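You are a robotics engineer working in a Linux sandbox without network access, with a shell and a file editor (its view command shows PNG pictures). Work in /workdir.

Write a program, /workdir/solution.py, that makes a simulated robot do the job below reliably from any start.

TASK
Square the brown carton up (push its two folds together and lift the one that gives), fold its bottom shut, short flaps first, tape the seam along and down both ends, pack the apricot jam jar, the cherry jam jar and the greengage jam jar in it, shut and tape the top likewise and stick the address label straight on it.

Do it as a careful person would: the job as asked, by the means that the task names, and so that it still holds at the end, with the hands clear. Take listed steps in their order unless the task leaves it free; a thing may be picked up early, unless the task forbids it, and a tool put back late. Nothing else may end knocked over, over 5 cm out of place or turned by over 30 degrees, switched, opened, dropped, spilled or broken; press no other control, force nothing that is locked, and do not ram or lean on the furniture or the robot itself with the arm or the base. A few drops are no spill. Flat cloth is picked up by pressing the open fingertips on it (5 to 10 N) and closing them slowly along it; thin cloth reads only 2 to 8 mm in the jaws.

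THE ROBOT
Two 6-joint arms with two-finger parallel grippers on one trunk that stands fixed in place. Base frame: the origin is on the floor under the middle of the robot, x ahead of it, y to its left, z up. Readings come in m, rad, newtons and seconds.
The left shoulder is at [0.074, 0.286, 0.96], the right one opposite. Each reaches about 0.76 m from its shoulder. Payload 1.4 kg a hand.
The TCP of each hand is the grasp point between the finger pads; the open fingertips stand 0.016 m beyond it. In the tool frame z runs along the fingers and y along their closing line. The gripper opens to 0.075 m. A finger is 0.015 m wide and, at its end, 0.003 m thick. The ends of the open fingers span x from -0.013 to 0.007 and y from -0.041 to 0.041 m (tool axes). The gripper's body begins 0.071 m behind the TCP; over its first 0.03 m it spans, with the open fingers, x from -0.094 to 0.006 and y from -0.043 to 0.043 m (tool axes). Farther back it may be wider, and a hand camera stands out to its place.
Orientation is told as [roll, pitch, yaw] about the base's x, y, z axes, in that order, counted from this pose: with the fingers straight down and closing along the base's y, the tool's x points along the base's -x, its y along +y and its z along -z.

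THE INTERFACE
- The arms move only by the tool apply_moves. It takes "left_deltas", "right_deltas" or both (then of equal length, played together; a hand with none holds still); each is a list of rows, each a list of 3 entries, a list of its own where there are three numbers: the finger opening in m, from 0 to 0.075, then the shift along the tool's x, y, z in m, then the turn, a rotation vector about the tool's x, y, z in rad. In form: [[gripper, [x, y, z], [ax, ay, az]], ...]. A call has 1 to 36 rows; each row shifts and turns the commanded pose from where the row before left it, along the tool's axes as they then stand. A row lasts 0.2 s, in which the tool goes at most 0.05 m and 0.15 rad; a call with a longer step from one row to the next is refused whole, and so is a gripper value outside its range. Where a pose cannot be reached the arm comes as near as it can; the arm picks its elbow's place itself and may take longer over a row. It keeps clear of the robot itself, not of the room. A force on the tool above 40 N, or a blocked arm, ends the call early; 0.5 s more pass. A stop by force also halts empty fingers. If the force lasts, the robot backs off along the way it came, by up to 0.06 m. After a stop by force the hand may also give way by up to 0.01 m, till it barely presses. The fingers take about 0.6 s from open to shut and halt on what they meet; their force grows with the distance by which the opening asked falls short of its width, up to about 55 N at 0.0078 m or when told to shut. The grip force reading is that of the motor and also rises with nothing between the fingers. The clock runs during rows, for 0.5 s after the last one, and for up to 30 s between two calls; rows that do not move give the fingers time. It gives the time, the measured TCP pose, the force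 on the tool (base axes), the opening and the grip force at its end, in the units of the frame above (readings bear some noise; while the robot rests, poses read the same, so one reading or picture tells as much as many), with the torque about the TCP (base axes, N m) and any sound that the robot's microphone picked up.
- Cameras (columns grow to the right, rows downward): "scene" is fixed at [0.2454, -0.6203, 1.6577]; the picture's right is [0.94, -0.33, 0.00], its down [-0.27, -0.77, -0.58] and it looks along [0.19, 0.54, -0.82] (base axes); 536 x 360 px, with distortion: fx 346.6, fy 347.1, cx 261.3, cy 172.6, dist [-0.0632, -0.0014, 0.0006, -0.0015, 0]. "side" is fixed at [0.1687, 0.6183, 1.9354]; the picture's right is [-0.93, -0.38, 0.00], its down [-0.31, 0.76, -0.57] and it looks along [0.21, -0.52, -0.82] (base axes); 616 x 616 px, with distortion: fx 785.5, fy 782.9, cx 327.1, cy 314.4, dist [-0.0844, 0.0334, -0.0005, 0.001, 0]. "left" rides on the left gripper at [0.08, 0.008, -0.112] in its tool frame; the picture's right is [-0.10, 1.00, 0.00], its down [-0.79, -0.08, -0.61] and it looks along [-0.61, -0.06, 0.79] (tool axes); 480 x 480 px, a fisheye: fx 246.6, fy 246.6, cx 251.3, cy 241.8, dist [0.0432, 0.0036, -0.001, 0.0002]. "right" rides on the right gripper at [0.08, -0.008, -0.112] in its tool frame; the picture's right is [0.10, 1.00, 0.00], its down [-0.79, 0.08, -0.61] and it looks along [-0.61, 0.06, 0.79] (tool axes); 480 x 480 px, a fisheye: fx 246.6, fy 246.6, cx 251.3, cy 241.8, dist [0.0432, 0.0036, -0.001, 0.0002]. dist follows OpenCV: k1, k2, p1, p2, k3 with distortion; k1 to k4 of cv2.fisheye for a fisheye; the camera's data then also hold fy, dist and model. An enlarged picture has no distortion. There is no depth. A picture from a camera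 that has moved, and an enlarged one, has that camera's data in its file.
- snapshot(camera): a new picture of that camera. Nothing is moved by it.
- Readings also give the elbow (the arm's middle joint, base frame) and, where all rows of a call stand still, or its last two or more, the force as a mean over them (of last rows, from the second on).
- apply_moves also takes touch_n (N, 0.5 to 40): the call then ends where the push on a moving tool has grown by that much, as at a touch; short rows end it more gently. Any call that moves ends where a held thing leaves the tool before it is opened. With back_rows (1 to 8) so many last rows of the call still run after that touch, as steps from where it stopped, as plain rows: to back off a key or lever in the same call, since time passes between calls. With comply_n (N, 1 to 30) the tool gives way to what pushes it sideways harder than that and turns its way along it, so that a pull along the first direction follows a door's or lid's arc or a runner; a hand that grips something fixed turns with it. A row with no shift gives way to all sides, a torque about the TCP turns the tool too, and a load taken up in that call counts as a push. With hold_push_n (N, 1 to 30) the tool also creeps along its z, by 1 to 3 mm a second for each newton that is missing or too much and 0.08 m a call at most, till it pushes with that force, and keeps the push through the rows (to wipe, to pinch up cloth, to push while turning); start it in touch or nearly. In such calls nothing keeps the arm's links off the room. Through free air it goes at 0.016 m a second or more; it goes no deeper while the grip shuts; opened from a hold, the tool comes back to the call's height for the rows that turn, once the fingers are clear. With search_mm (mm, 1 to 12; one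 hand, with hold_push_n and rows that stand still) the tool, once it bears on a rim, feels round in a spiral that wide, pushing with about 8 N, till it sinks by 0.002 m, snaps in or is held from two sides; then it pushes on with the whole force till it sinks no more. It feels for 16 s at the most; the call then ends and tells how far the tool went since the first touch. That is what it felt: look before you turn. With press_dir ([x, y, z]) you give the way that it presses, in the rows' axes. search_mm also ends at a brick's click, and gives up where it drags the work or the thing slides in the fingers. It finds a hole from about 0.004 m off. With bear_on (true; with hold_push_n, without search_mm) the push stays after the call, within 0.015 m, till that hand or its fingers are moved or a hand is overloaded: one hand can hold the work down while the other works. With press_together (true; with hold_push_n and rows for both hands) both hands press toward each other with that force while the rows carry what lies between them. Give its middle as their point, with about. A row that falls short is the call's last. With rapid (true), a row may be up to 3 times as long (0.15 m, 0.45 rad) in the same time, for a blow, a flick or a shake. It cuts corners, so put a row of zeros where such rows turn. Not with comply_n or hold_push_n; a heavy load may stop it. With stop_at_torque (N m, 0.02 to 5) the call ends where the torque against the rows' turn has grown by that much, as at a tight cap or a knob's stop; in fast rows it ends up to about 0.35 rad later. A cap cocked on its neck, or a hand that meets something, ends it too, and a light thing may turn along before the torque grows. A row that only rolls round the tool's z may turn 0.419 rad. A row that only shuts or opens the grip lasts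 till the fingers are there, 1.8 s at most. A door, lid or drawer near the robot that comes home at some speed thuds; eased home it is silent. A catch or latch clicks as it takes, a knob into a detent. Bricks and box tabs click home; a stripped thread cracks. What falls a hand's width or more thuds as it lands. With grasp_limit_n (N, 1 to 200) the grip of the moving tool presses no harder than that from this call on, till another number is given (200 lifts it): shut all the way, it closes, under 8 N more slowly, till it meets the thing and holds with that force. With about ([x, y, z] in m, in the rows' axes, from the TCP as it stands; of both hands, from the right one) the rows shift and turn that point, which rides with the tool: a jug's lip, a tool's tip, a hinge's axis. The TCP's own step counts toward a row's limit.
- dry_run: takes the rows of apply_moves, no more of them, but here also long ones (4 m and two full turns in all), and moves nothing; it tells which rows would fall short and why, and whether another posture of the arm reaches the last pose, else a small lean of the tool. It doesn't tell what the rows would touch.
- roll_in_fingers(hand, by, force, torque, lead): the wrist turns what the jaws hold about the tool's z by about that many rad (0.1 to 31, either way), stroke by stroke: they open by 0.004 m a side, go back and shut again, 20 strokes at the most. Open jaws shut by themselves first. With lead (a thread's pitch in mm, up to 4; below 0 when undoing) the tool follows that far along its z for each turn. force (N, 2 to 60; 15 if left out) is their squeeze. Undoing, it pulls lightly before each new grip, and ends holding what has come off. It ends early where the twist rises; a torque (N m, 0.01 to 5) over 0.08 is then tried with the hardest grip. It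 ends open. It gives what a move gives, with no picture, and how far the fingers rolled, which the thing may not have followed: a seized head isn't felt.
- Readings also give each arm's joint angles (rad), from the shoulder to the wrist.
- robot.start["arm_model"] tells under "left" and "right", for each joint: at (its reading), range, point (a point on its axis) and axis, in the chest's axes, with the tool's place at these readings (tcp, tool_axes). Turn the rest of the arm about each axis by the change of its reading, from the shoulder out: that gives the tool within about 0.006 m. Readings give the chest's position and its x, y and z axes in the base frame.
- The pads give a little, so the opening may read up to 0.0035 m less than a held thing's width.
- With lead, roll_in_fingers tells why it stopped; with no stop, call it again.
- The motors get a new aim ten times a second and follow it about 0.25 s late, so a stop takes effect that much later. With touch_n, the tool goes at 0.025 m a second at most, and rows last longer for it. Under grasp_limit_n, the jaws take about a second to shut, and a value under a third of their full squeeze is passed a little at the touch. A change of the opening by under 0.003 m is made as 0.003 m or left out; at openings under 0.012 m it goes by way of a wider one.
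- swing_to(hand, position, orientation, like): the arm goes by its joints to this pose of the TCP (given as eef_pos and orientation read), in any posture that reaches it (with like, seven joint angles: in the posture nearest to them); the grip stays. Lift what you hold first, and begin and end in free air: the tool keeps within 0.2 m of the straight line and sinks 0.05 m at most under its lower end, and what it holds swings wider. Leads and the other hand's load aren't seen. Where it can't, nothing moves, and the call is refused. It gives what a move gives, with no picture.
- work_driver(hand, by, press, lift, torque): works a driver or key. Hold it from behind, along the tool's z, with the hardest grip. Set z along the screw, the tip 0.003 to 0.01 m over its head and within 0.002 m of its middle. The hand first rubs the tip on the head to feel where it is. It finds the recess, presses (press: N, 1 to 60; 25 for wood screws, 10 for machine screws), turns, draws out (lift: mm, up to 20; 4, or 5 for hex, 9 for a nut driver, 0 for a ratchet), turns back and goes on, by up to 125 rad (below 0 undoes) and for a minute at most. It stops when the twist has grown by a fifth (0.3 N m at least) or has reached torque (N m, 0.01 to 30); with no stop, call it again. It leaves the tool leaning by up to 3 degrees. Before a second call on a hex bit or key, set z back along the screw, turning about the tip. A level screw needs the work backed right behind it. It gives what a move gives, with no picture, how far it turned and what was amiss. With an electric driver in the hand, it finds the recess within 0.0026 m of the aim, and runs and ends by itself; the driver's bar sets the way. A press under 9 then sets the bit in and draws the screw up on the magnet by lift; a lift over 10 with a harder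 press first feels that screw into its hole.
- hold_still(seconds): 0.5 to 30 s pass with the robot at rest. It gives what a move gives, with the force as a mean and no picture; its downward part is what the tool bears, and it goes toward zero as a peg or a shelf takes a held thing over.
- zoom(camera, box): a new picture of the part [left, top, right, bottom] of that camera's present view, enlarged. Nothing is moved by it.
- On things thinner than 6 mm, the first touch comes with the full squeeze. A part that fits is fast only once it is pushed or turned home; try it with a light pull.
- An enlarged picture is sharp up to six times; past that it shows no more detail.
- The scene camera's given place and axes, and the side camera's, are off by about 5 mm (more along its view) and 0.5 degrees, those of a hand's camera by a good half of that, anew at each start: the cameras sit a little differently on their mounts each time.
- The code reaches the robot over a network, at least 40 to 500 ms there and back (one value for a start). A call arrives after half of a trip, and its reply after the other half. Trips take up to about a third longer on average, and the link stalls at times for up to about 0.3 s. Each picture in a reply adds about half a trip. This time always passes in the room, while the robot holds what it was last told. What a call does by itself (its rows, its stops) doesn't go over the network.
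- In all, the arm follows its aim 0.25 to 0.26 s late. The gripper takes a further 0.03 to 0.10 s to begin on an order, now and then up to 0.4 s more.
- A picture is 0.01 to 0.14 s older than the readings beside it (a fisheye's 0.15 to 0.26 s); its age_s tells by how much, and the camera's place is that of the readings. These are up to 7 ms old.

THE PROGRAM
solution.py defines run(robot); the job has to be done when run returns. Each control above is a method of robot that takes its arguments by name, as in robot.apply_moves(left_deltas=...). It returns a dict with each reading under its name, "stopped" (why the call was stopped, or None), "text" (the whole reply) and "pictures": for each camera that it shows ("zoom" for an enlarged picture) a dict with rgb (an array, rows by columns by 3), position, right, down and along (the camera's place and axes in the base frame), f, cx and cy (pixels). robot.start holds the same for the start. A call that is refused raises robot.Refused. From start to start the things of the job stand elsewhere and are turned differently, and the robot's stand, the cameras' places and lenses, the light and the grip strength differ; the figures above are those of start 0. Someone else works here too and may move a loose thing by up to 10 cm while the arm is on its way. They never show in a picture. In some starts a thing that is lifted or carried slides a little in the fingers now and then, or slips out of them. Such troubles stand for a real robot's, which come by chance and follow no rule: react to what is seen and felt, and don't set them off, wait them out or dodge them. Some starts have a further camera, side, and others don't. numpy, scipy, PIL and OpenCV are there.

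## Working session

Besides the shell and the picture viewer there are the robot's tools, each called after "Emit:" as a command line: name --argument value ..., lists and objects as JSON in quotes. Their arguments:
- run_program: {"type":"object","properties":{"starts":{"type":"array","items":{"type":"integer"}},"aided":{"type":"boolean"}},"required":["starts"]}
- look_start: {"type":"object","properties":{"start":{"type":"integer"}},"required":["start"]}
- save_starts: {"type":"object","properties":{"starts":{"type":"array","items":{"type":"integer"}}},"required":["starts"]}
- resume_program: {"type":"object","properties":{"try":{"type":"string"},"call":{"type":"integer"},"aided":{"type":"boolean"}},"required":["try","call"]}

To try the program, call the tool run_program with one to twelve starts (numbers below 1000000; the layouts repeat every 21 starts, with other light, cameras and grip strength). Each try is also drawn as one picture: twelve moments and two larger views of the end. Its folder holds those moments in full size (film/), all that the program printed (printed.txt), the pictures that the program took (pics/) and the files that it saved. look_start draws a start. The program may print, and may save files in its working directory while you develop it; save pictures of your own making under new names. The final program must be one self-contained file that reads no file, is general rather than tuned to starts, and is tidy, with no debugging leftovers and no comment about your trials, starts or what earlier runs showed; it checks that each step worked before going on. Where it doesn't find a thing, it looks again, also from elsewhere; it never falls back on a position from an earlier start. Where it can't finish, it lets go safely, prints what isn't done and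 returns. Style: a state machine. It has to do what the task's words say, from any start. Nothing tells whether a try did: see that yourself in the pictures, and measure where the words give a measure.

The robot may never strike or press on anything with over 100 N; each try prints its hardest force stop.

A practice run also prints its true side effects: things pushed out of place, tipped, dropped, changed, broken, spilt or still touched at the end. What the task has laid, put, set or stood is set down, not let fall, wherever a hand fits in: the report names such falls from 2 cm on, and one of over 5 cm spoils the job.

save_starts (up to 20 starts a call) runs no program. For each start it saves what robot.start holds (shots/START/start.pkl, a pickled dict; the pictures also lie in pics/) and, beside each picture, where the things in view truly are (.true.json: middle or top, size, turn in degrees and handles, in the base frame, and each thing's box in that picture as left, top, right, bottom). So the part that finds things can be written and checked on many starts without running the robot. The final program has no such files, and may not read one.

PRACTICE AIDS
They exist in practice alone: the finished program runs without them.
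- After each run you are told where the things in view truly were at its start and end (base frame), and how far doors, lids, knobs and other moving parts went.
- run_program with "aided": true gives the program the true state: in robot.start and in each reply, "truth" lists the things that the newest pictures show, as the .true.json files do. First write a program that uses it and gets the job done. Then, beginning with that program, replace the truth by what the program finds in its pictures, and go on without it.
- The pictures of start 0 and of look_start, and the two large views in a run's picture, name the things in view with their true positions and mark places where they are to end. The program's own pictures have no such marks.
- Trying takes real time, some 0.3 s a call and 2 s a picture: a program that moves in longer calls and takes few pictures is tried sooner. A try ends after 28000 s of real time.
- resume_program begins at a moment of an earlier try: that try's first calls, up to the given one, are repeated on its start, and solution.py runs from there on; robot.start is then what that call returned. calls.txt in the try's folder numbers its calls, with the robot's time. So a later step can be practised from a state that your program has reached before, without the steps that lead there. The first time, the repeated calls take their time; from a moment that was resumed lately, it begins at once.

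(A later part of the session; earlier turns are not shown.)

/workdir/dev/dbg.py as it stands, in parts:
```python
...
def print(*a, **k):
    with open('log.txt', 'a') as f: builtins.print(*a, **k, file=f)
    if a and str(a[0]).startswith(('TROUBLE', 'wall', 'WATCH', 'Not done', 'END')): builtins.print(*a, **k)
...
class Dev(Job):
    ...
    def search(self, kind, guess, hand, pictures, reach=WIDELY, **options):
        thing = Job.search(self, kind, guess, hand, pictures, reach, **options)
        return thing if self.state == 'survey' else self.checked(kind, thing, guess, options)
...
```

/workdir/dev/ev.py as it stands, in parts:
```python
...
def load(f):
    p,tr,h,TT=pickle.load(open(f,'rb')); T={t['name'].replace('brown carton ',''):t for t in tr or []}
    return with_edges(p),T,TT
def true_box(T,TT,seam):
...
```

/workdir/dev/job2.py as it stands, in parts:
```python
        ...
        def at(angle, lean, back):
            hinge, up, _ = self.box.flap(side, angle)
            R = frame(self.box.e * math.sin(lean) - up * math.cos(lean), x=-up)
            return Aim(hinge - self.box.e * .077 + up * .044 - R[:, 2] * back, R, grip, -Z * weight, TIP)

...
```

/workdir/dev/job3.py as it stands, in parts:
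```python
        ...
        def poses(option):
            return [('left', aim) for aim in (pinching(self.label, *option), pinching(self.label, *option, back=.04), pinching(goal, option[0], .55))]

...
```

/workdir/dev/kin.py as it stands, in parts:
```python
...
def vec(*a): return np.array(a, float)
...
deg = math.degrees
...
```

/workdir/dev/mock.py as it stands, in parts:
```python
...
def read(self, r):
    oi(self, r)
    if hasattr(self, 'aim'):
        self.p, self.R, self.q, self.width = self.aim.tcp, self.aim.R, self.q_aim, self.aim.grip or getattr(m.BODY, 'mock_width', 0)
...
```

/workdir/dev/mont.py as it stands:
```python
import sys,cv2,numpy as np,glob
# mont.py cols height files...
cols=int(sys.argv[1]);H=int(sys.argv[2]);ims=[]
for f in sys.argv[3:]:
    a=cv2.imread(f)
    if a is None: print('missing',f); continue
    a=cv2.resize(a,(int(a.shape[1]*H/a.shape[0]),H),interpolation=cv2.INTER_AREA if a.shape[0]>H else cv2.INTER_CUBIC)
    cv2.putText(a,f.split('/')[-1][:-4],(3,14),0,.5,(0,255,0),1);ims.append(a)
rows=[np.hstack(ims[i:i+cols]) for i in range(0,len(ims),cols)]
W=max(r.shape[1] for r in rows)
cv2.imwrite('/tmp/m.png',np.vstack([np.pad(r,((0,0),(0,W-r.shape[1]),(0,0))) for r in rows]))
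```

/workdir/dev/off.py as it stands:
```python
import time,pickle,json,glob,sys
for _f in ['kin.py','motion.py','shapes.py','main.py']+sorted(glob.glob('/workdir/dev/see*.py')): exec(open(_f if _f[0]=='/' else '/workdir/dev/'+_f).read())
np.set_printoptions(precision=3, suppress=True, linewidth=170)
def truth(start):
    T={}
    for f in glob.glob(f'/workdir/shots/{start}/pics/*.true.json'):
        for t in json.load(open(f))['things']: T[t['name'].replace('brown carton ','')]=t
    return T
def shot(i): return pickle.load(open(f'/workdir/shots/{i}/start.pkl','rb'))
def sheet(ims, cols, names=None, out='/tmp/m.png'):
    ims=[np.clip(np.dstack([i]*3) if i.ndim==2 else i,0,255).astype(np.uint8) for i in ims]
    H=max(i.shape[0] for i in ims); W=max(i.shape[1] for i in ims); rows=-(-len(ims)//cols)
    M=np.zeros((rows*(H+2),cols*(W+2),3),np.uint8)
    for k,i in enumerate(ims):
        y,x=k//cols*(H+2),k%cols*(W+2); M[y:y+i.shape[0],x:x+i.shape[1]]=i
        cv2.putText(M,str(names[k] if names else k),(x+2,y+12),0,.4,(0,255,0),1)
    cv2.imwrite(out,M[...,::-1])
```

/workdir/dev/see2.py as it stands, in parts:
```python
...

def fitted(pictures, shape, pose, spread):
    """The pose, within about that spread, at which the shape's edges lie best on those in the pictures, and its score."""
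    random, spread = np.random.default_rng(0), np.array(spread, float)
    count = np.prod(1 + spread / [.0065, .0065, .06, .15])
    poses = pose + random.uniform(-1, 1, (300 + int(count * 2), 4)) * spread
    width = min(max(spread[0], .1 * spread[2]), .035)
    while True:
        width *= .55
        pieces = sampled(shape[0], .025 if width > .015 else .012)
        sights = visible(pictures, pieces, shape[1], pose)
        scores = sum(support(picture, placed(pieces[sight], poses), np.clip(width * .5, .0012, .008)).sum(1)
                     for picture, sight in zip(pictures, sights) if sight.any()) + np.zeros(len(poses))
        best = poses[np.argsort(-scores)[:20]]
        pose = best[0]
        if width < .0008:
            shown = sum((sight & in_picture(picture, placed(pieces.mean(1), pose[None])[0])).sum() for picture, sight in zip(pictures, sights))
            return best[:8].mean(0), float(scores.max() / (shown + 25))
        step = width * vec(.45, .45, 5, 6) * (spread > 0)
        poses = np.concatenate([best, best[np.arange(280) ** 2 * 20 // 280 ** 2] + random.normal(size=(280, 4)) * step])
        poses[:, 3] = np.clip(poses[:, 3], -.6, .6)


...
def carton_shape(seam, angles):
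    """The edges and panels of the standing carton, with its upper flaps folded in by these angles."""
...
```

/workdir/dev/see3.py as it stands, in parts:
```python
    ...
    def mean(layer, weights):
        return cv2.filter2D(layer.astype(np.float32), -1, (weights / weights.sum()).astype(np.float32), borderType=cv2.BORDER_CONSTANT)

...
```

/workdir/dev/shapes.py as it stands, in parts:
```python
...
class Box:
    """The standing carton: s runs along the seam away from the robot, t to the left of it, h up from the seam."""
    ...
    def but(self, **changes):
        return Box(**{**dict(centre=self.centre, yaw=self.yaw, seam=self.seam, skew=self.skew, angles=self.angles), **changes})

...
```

View /tmp/m.png

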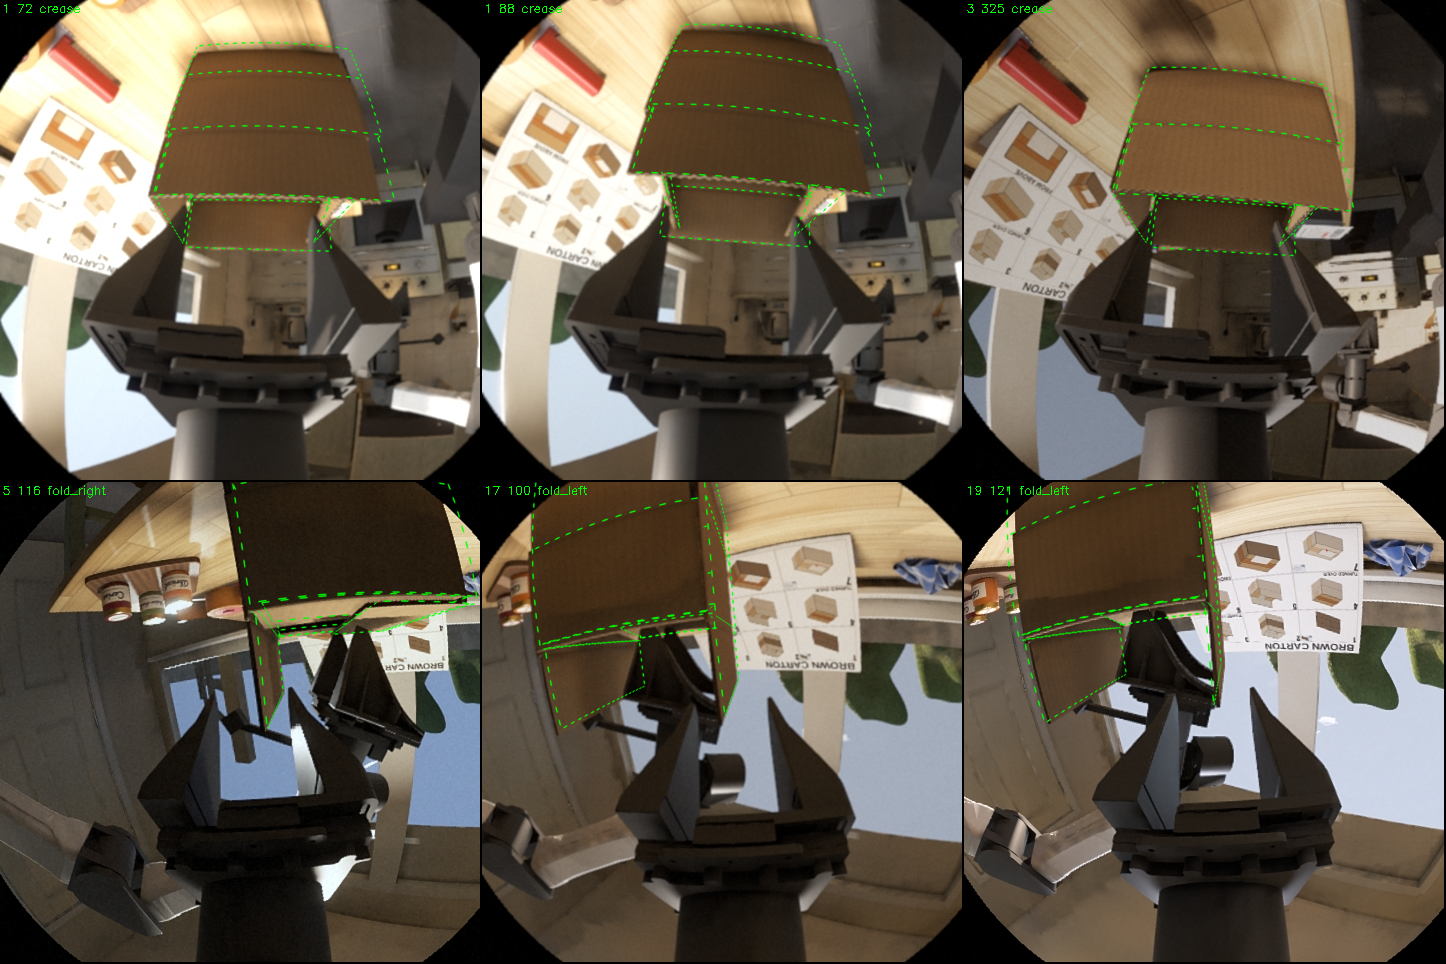

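```bash
cd /workdir/dev; python3 - <<'E'
s=open('see2.py').read()
s=s.replace('''def fitted(pictures, shape, pose, spread):
    """The pose, within about that spread, at which the shape's edges lie best on those in the pictures, and its score."""
    random, spread = np.random.default_rng(0), np.array(spread, float)
''','''def fitted(pictures, shape, pose, spread, doubt=(1, 1, 9, 9)):
    """The pose, within about that spread, at which the shape's edges lie best on those in the pictures, and its score.
    Straying from the first pose by the doubt costs as much as one piece of edge gains."""
    random, spread, first = np.random.default_rng(0), np.array(spread, float), pose
''')
s=s.replace('''        best = poses[np.argsort(-scores)[:20]]
        pose = best[0]
''','''        best = poses[np.argsort((((poses - first) / doubt) ** 2).sum(1) - scores)[:20]]
        pose = best[0]
''')
open('see2.py','w').write(s)
E
cat > /tmp/t3.py <<'E'
exec(open('/workdir/dev/ev.py').read())
import re,collections
cases=[]
for f in sorted(glob.glob('/workdir/runs/093_start*/q*.pkl')):
    m=re.search(r'start(\d+)/q(\d+)_(\w+)_(left|right)\.pkl',f)
    if not m or m[3] not in ('crease','fold_left','fold_right','aim_gun','shut_flaps','leave_tape','pack'): continue
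    s,n=int(m[1]),int(m[2])
    if (s in (5,8,13,17) and n>{5:147,8:143,13:192,17:135}[s]) or (s==1 and n>230) or (s in (3,19) and n>364) or (s==14 and n>428): continue
    log=open(f'/workdir/runs/093_start{s}/log.txt').read()
    if f'see [{n}] carton {m[4][0]} ' not in log: continue
    t=re.search(r'== pack call (\d+)',log); seam=.1 if t and n>int(t[1]) else .174
    p,T,TT=load(f)
    try: b=true_box(T,TT,seam)
    except Exception as e: continue
    cases.append((s,n,m[3]+m[4][0],p,b))
print(len(cases))
rng=np.random.default_rng(1)
G=[b.but(centre=b.centre+vec(*rng.normal(0,.006,2),0),yaw=b.yaw+rng.normal(0,.035),skew=0) for *_,b in cases]
for name,sk,doubt in (('free',.06,(1,1,9,9)),('skew0',0,(1,1,9,9)),('skew0 yaw.04',0,(.015,.015,.04,9)),('skew.03 yaw.04',.04,(.015,.015,.04,.02)),('yaw.025',0,(.01,.01,.025,9))):
    R=collections.defaultdict(list)
    for (s,n,st,p,b),g in zip(cases,G):
        pose,sc=fitted([p],carton_shape(b.seam,b.angles),g.pose,(.025,.025,.2,sk),doubt)
        e=Box(pose[:2],pose[2],b.seam,pose[3])
        R[st].append([*(b.Q.T@(e.at(-.1,0)-b.at(-.1,0)))[:2]*1e3,(b.w@(e.at(.1,0)-b.at(.1,0)))*1e3,deg(e.yaw-b.yaw),sc*100])
    print(name)
    for st,r in R.items():
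        r=np.array(r); print(f'  {st:12} n={len(r):2} mean',r.mean(0).round(1),'sd',r.std(0).round(1),'max',np.abs(r).max(0)[:4].round(0),'minsc %.0f'%r[:,4].min())
E
OMP_NUM_THREADS=1 timeout 300 python3 /tmp/t3.py
```

```text
83
free
  creaser      n=23 mean [-0.6  4.3  2.5 -0.5 39.5] sd [4.4 2.6 4.2 0.9 5.6] max [ 9.  8. 12.  3.] minsc 30
  fold_leftl   n=12 mean [15.8  1.7 -8.  -2.8 31.6] sd [11.5  3.5  6.3  1.2  4. ] max [38.  8. 19.  5.] minsc 25
  fold_rightl  n=11 mean [  9.9  -3.7 -18.7  -4.3  32.9] sd [ 7.4  4.1 14.8  3.6  6.8] max [29. 10. 46. 11.] minsc 22
  aim_gunl     n=10 mean [ 5.1 -0.8  2.1  0.8 37.4] sd [3.4 5.5 7.8 1.  8.8] max [10. 16. 17.  3.] minsc 23
  shut_flapsl  n= 9 mean [-0.4  1.6  3.8  0.6 23.9] sd [3.6 5.  5.6 2.7 3. ] max [ 7. 10. 11.  6.] minsc 19
  leave_tapel  n= 5 mean [ 7.1  3.3  1.8 -0.4 29.9] sd [3.8 3.6 1.3 0.9 4.5] max [11.  7.  3.  2.] minsc 24
  packr        n=12 mean [-1.2  1.2 -1.1 -0.6 38.4] sd [3.4 3.  2.7 0.4 6. ] max [8. 5. 6. 1.] minsc 30
  fold_leftr   n= 1 mean [ 5.1  2.9 -3.3 -1.8 42.4] sd [0. 0. 0. 0. 0.] max [5. 3. 3. 2.] minsc 42
skew0
  creaser      n=23 mean [-2.1  4.8  2.7 -0.6 37.3] sd [4.9 3.3 4.3 1.4 7. ] max [17. 13. 11.  3.] minsc 26
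  fold_leftl   n=12 mean [15.   0.  -9.  -2.6 30.7] sd [10.8  5.1 13.2  2.6  5. ] max [38. 12. 43.  9.] minsc 23
  fold_rightl  n=11 mean [ 9.3 -3.1 -8.1 -1.4 31.1] sd [ 6.7  3.6 17.5  5.   7. ] max [19.  9. 35. 11.] minsc 21
  aim_gunl     n=10 mean [ 4.8  1.4  3.8  0.7 35.9] sd [4.4 2.7 4.2 0.7 8.5] max [11.  5. 12.  2.] minsc 23
  shut_flapsl  n= 9 mean [-0.   0.5  0.8  0.1 22.9] sd [4.3 5.7 5.1 1.1 4.2] max [ 8. 11. 12.  2.] minsc 15
  leave_tapel  n= 5 mean [ 5.9  2.   3.3  0.4 28.8] sd [2.4 3.9 2.9 0.7 5.8] max [9. 6. 9. 1.] minsc 21
  packr        n=12 mean [-1.5  0.7 -0.1 -0.2 37.5] sd [3.  4.3 2.1 0.9 7. ] max [8. 9. 5. 2.] minsc 25
  fold_leftr   n= 1 mean [ 2.4  4.7 -4.6 -2.7 40.2] sd [0. 0. 0. 0. 0.] max [2. 5. 5. 3.] minsc 40
skew0 yaw.04
  creaser      n=23 mean [-2.   4.6  3.  -0.5 37.3] sd [4.7 2.7 4.7 1.3 7. ] max [16. 11. 14.  3.] minsc 25
  fold_leftl   n=12 mean [12.7  1.6 -6.  -2.2 30.6] sd [7.1 3.9 7.9 1.8 5.6] max [29.  8. 19.  5.] minsc 22
  fold_rightl  n=11 mean [10.2 -1.8 -7.7 -1.7 31.2] sd [6.6 5.8 9.7 2.6 7.4] max [24. 12. 25.  6.] minsc 17
  aim_gunl     n=10 mean [ 4.7  1.2  3.8  0.8 36. ] sd [4.4 2.6 5.1 1.1 8.6] max [11.  5. 16.  3.] minsc 22
  shut_flapsl  n= 9 mean [ 0.   0.5  0.6  0.  23.1] sd [4.2 5.6 5.2 1.  4.2] max [ 8. 11. 12.  2.] minsc 15
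  leave_tapel  n= 5 mean [ 5.9  2.2  3.3  0.3 28.8] sd [2.4 4.1 2.8 0.7 5.7] max [9. 6. 8. 2.] minsc 21
  packr        n=12 mean [-1.5  0.8 -0.  -0.2 37.3] sd [3.  4.1 2.  0.9 7.2] max [8. 8. 5. 2.] minsc 24
  fold_leftr   n= 1 mean [ 2.5  4.4 -4.6 -2.6 40.2] sd [0. 0. 0. 0. 0.] max [3. 4. 5. 3.] minsc 40
skew.03 yaw.04
  creaser      n=23 mean [-1.3  4.7  2.5 -0.6 39. ] sd [3.7 2.4 3.9 0.8 6.8] max [ 8.  9. 11.  2.] minsc 27
  fold_leftl   n=12 mean [14.7  1.6 -6.  -2.2 31.2] sd [10.7  4.   7.9  1.8  5.3] max [41.  8. 19.  5.] minsc 22
  fold_rightl  n=11 mean [ 9.8 -1.8 -7.9 -1.8 32.1] sd [6.5 5.8 9.4 2.5 7.9] max [23. 12. 25.  6.] minsc 15
  aim_gunl     n=10 mean [ 5.3 -0.4  1.6  0.6 37.2] sd [3.6 6.  7.3 0.7 8.9] max [10. 16. 16.  2.] minsc 22
  shut_flapsl  n= 9 mean [ 0.5  0.6  0.2 -0.1 23.4] sd [4.  5.6 5.3 0.9 4. ] max [ 8. 11. 12.  2.] minsc 15
  leave_tapel  n= 5 mean [ 6.6  2.6  2.4 -0.  29.8] sd [2.9 4.1 1.7 0.8 4.9] max [10.  6.  5.  1.] minsc 24
  packr        n=12 mean [-1.7  1.3 -0.9 -0.6 38.4] sd [2.9 3.6 2.5 0.5 6.2] max [8. 7. 5. 2.] minsc 29
  fold_leftr   n= 1 mean [ 4.2  3.  -3.2 -1.8 42.9] sd [0. 0. 0. 0. 0.] max [4. 3. 3. 2.] minsc 43
yaw.025
  creaser      n=23 mean [-1.8  4.4  3.2 -0.3 37. ] sd [3.8 2.5 4.  0.9 7.1] max [ 9.  9. 13.  2.] minsc 25
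  fold_leftl   n=12 mean [11.5  0.4 -4.7 -1.4 30.1] sd [6.1 4.2 7.1 1.6 5.7] max [25.  8. 20.  4.] minsc 22
  fold_rightl  n=11 mean [ 8.5 -3.  -7.6 -1.3 31.1] sd [5.  3.8 9.4 2.7 7.3] max [19.  9. 25.  6.] minsc 18
  aim_gunl     n=10 mean [ 4.8  1.   3.6  0.7 36. ] sd [4.5 2.5 5.  1.1 8.6] max [11.  5. 16.  4.] minsc 22
  shut_flapsl  n= 9 mean [ 0.6  0.5 -0.6 -0.3 22.8] sd [3.7 5.7 6.3 1.5 4.6] max [ 7. 12. 12.  4.] minsc 14
  leave_tapel  n= 5 mean [ 6.1  1.7  3.2  0.4 28.7] sd [2.4 3.9 2.8 0.6 6.1] max [9. 6. 8. 2.] minsc 21
  packr        n=12 mean [-1.6  0.7  0.2 -0.1 37.6] sd [3.  4.  2.2 0.8 7.1] max [8. 8. 5. 2.] minsc 25
  fold_leftr   n= 1 mean [ 2.5  4.3 -4.4 -2.5 40.3] sd [0. 0. 0. 0. 0.] max [3. 4. 4. 2.] minsc 40
```

```bash
cd /workdir/runs; grep -n -A12 "^shut l" 093_start14/log.txt | head -14 | cut -c1-150; ls 093_start17/q1[2-6]*jpg 093_start12/*pry*jpg | tr '\n' ' '; python3 ../dev/mont.py 4 360 093_start17/q131*jpg 093_start17/q140*jpg 093_start17/q144*jpg 093_start17/q153*jpg 093_start17/q166*jpg 093_start17/q167*jpg 093_start12/q021*jpg 093_start12/q022*jpg 093_start12/q023*jpg 093_start12/q024*jpg 093_start12/q027*jpg 093_start12/q032*jpg
```

```text
34:shut l p [0.543 0.031 0.756] err [ 8. -2.  8.] deg [-1.4 -2.5  1. ] F [ 0.3  3.1 11.8] w 0.0 m 0.95
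35-shut r p [ 0.368 -0.096  0.815] err [8. 3. 9.] deg [ 2.4 -2.2 -0.6] F [ 3.3  1.2 -0.3] w 0.0101 m 0.21
36-== pry call 50 t=78.2
37-  see [53] flat carton rl 0.025 score 0.25 (0.440 -0.039) yaw 7.5 | err -4 -9 yaw 0.5 0.1s
38-  see [55] flat carton rlss 0.025 score 0.25 (0.444 -0.036) yaw 5.9 | err -0 -6 yaw -1.1 0.3s
39-  see [55] flat carton rlss 0.12 score 0.24 (0.443 -0.036) yaw 5.9 | err -0 -6 yaw -1.1 0.7s
40-  see [60] flat carton rss 0.025 score 0.24 (0.446 -0.035) yaw 7.6 | err 2 -5 yaw 0.6 0.2s
41-  see [60] flat carton rss 0.12 score 0.24 (0.446 -0.035) yaw 8.1 | err 3 -5 yaw 1.1 0.7s
42-  see [65] flat carton rss 0.025 score 0.28 (0.447 -0.035) yaw 6.3 | err 3 -5 yaw -0.7 0.2s
43-  see [65] flat carton rss 0.12 score 0.27 (0.447 -0.035) yaw 6.4 | err 3 -5 yaw -0.6 0.7s
44-  see [70] flat carton rl 0.025 score 0.42 (0.440 -0.033) yaw 8.7 |  0.1s
45-down l p [0.539 0.034 0.755] err [ 3. -3.  7.] deg [-1.3 -0.8 -0.2] F [-1.1  0.3  5.7] w 0.0 m 0.95
46-down r p [ 0.352 -0.139  0.748] err [-2. -6.  2.] deg [-1.4 -0.3  0.1] F [-5.5 -0.4 10.9] w 0.0591 m 0.41
--
093_start12/q021_pry_right.jpg 093_start12/q022_pry_left.jpg 093_start12/q023_pry_scene.jpg 093_start12/q024_pry_side.jpg 093_start12/q026_pry_right.jpg 093_start12/q027_pry_scene.jpg 093_start12/q028_pry_side.jpg 093_start12/q031_pry_right.jpg 093_start12/q032_pry_scene.jpg 093_start12/q033_pry_side.jpg 093_start12/q035_pry_scene.jpg 093_start12/q036_pry_side.jpg 093_start17/q131_fetch_gun_right.jpg 093_start17/q140_fetch_gun_right.jpg 093_start17/q144_fetch_gun_right.jpg 093_start17/q153_fetch_gun_right.jpg 093_start17/q157_fetch_gun_right.jpg 093_start17/q165_aim_gun_left.jpg 093_start17/q166_aim_gun_scene.jpg 093_start17/q167_aim_gun_side.jpg 
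```

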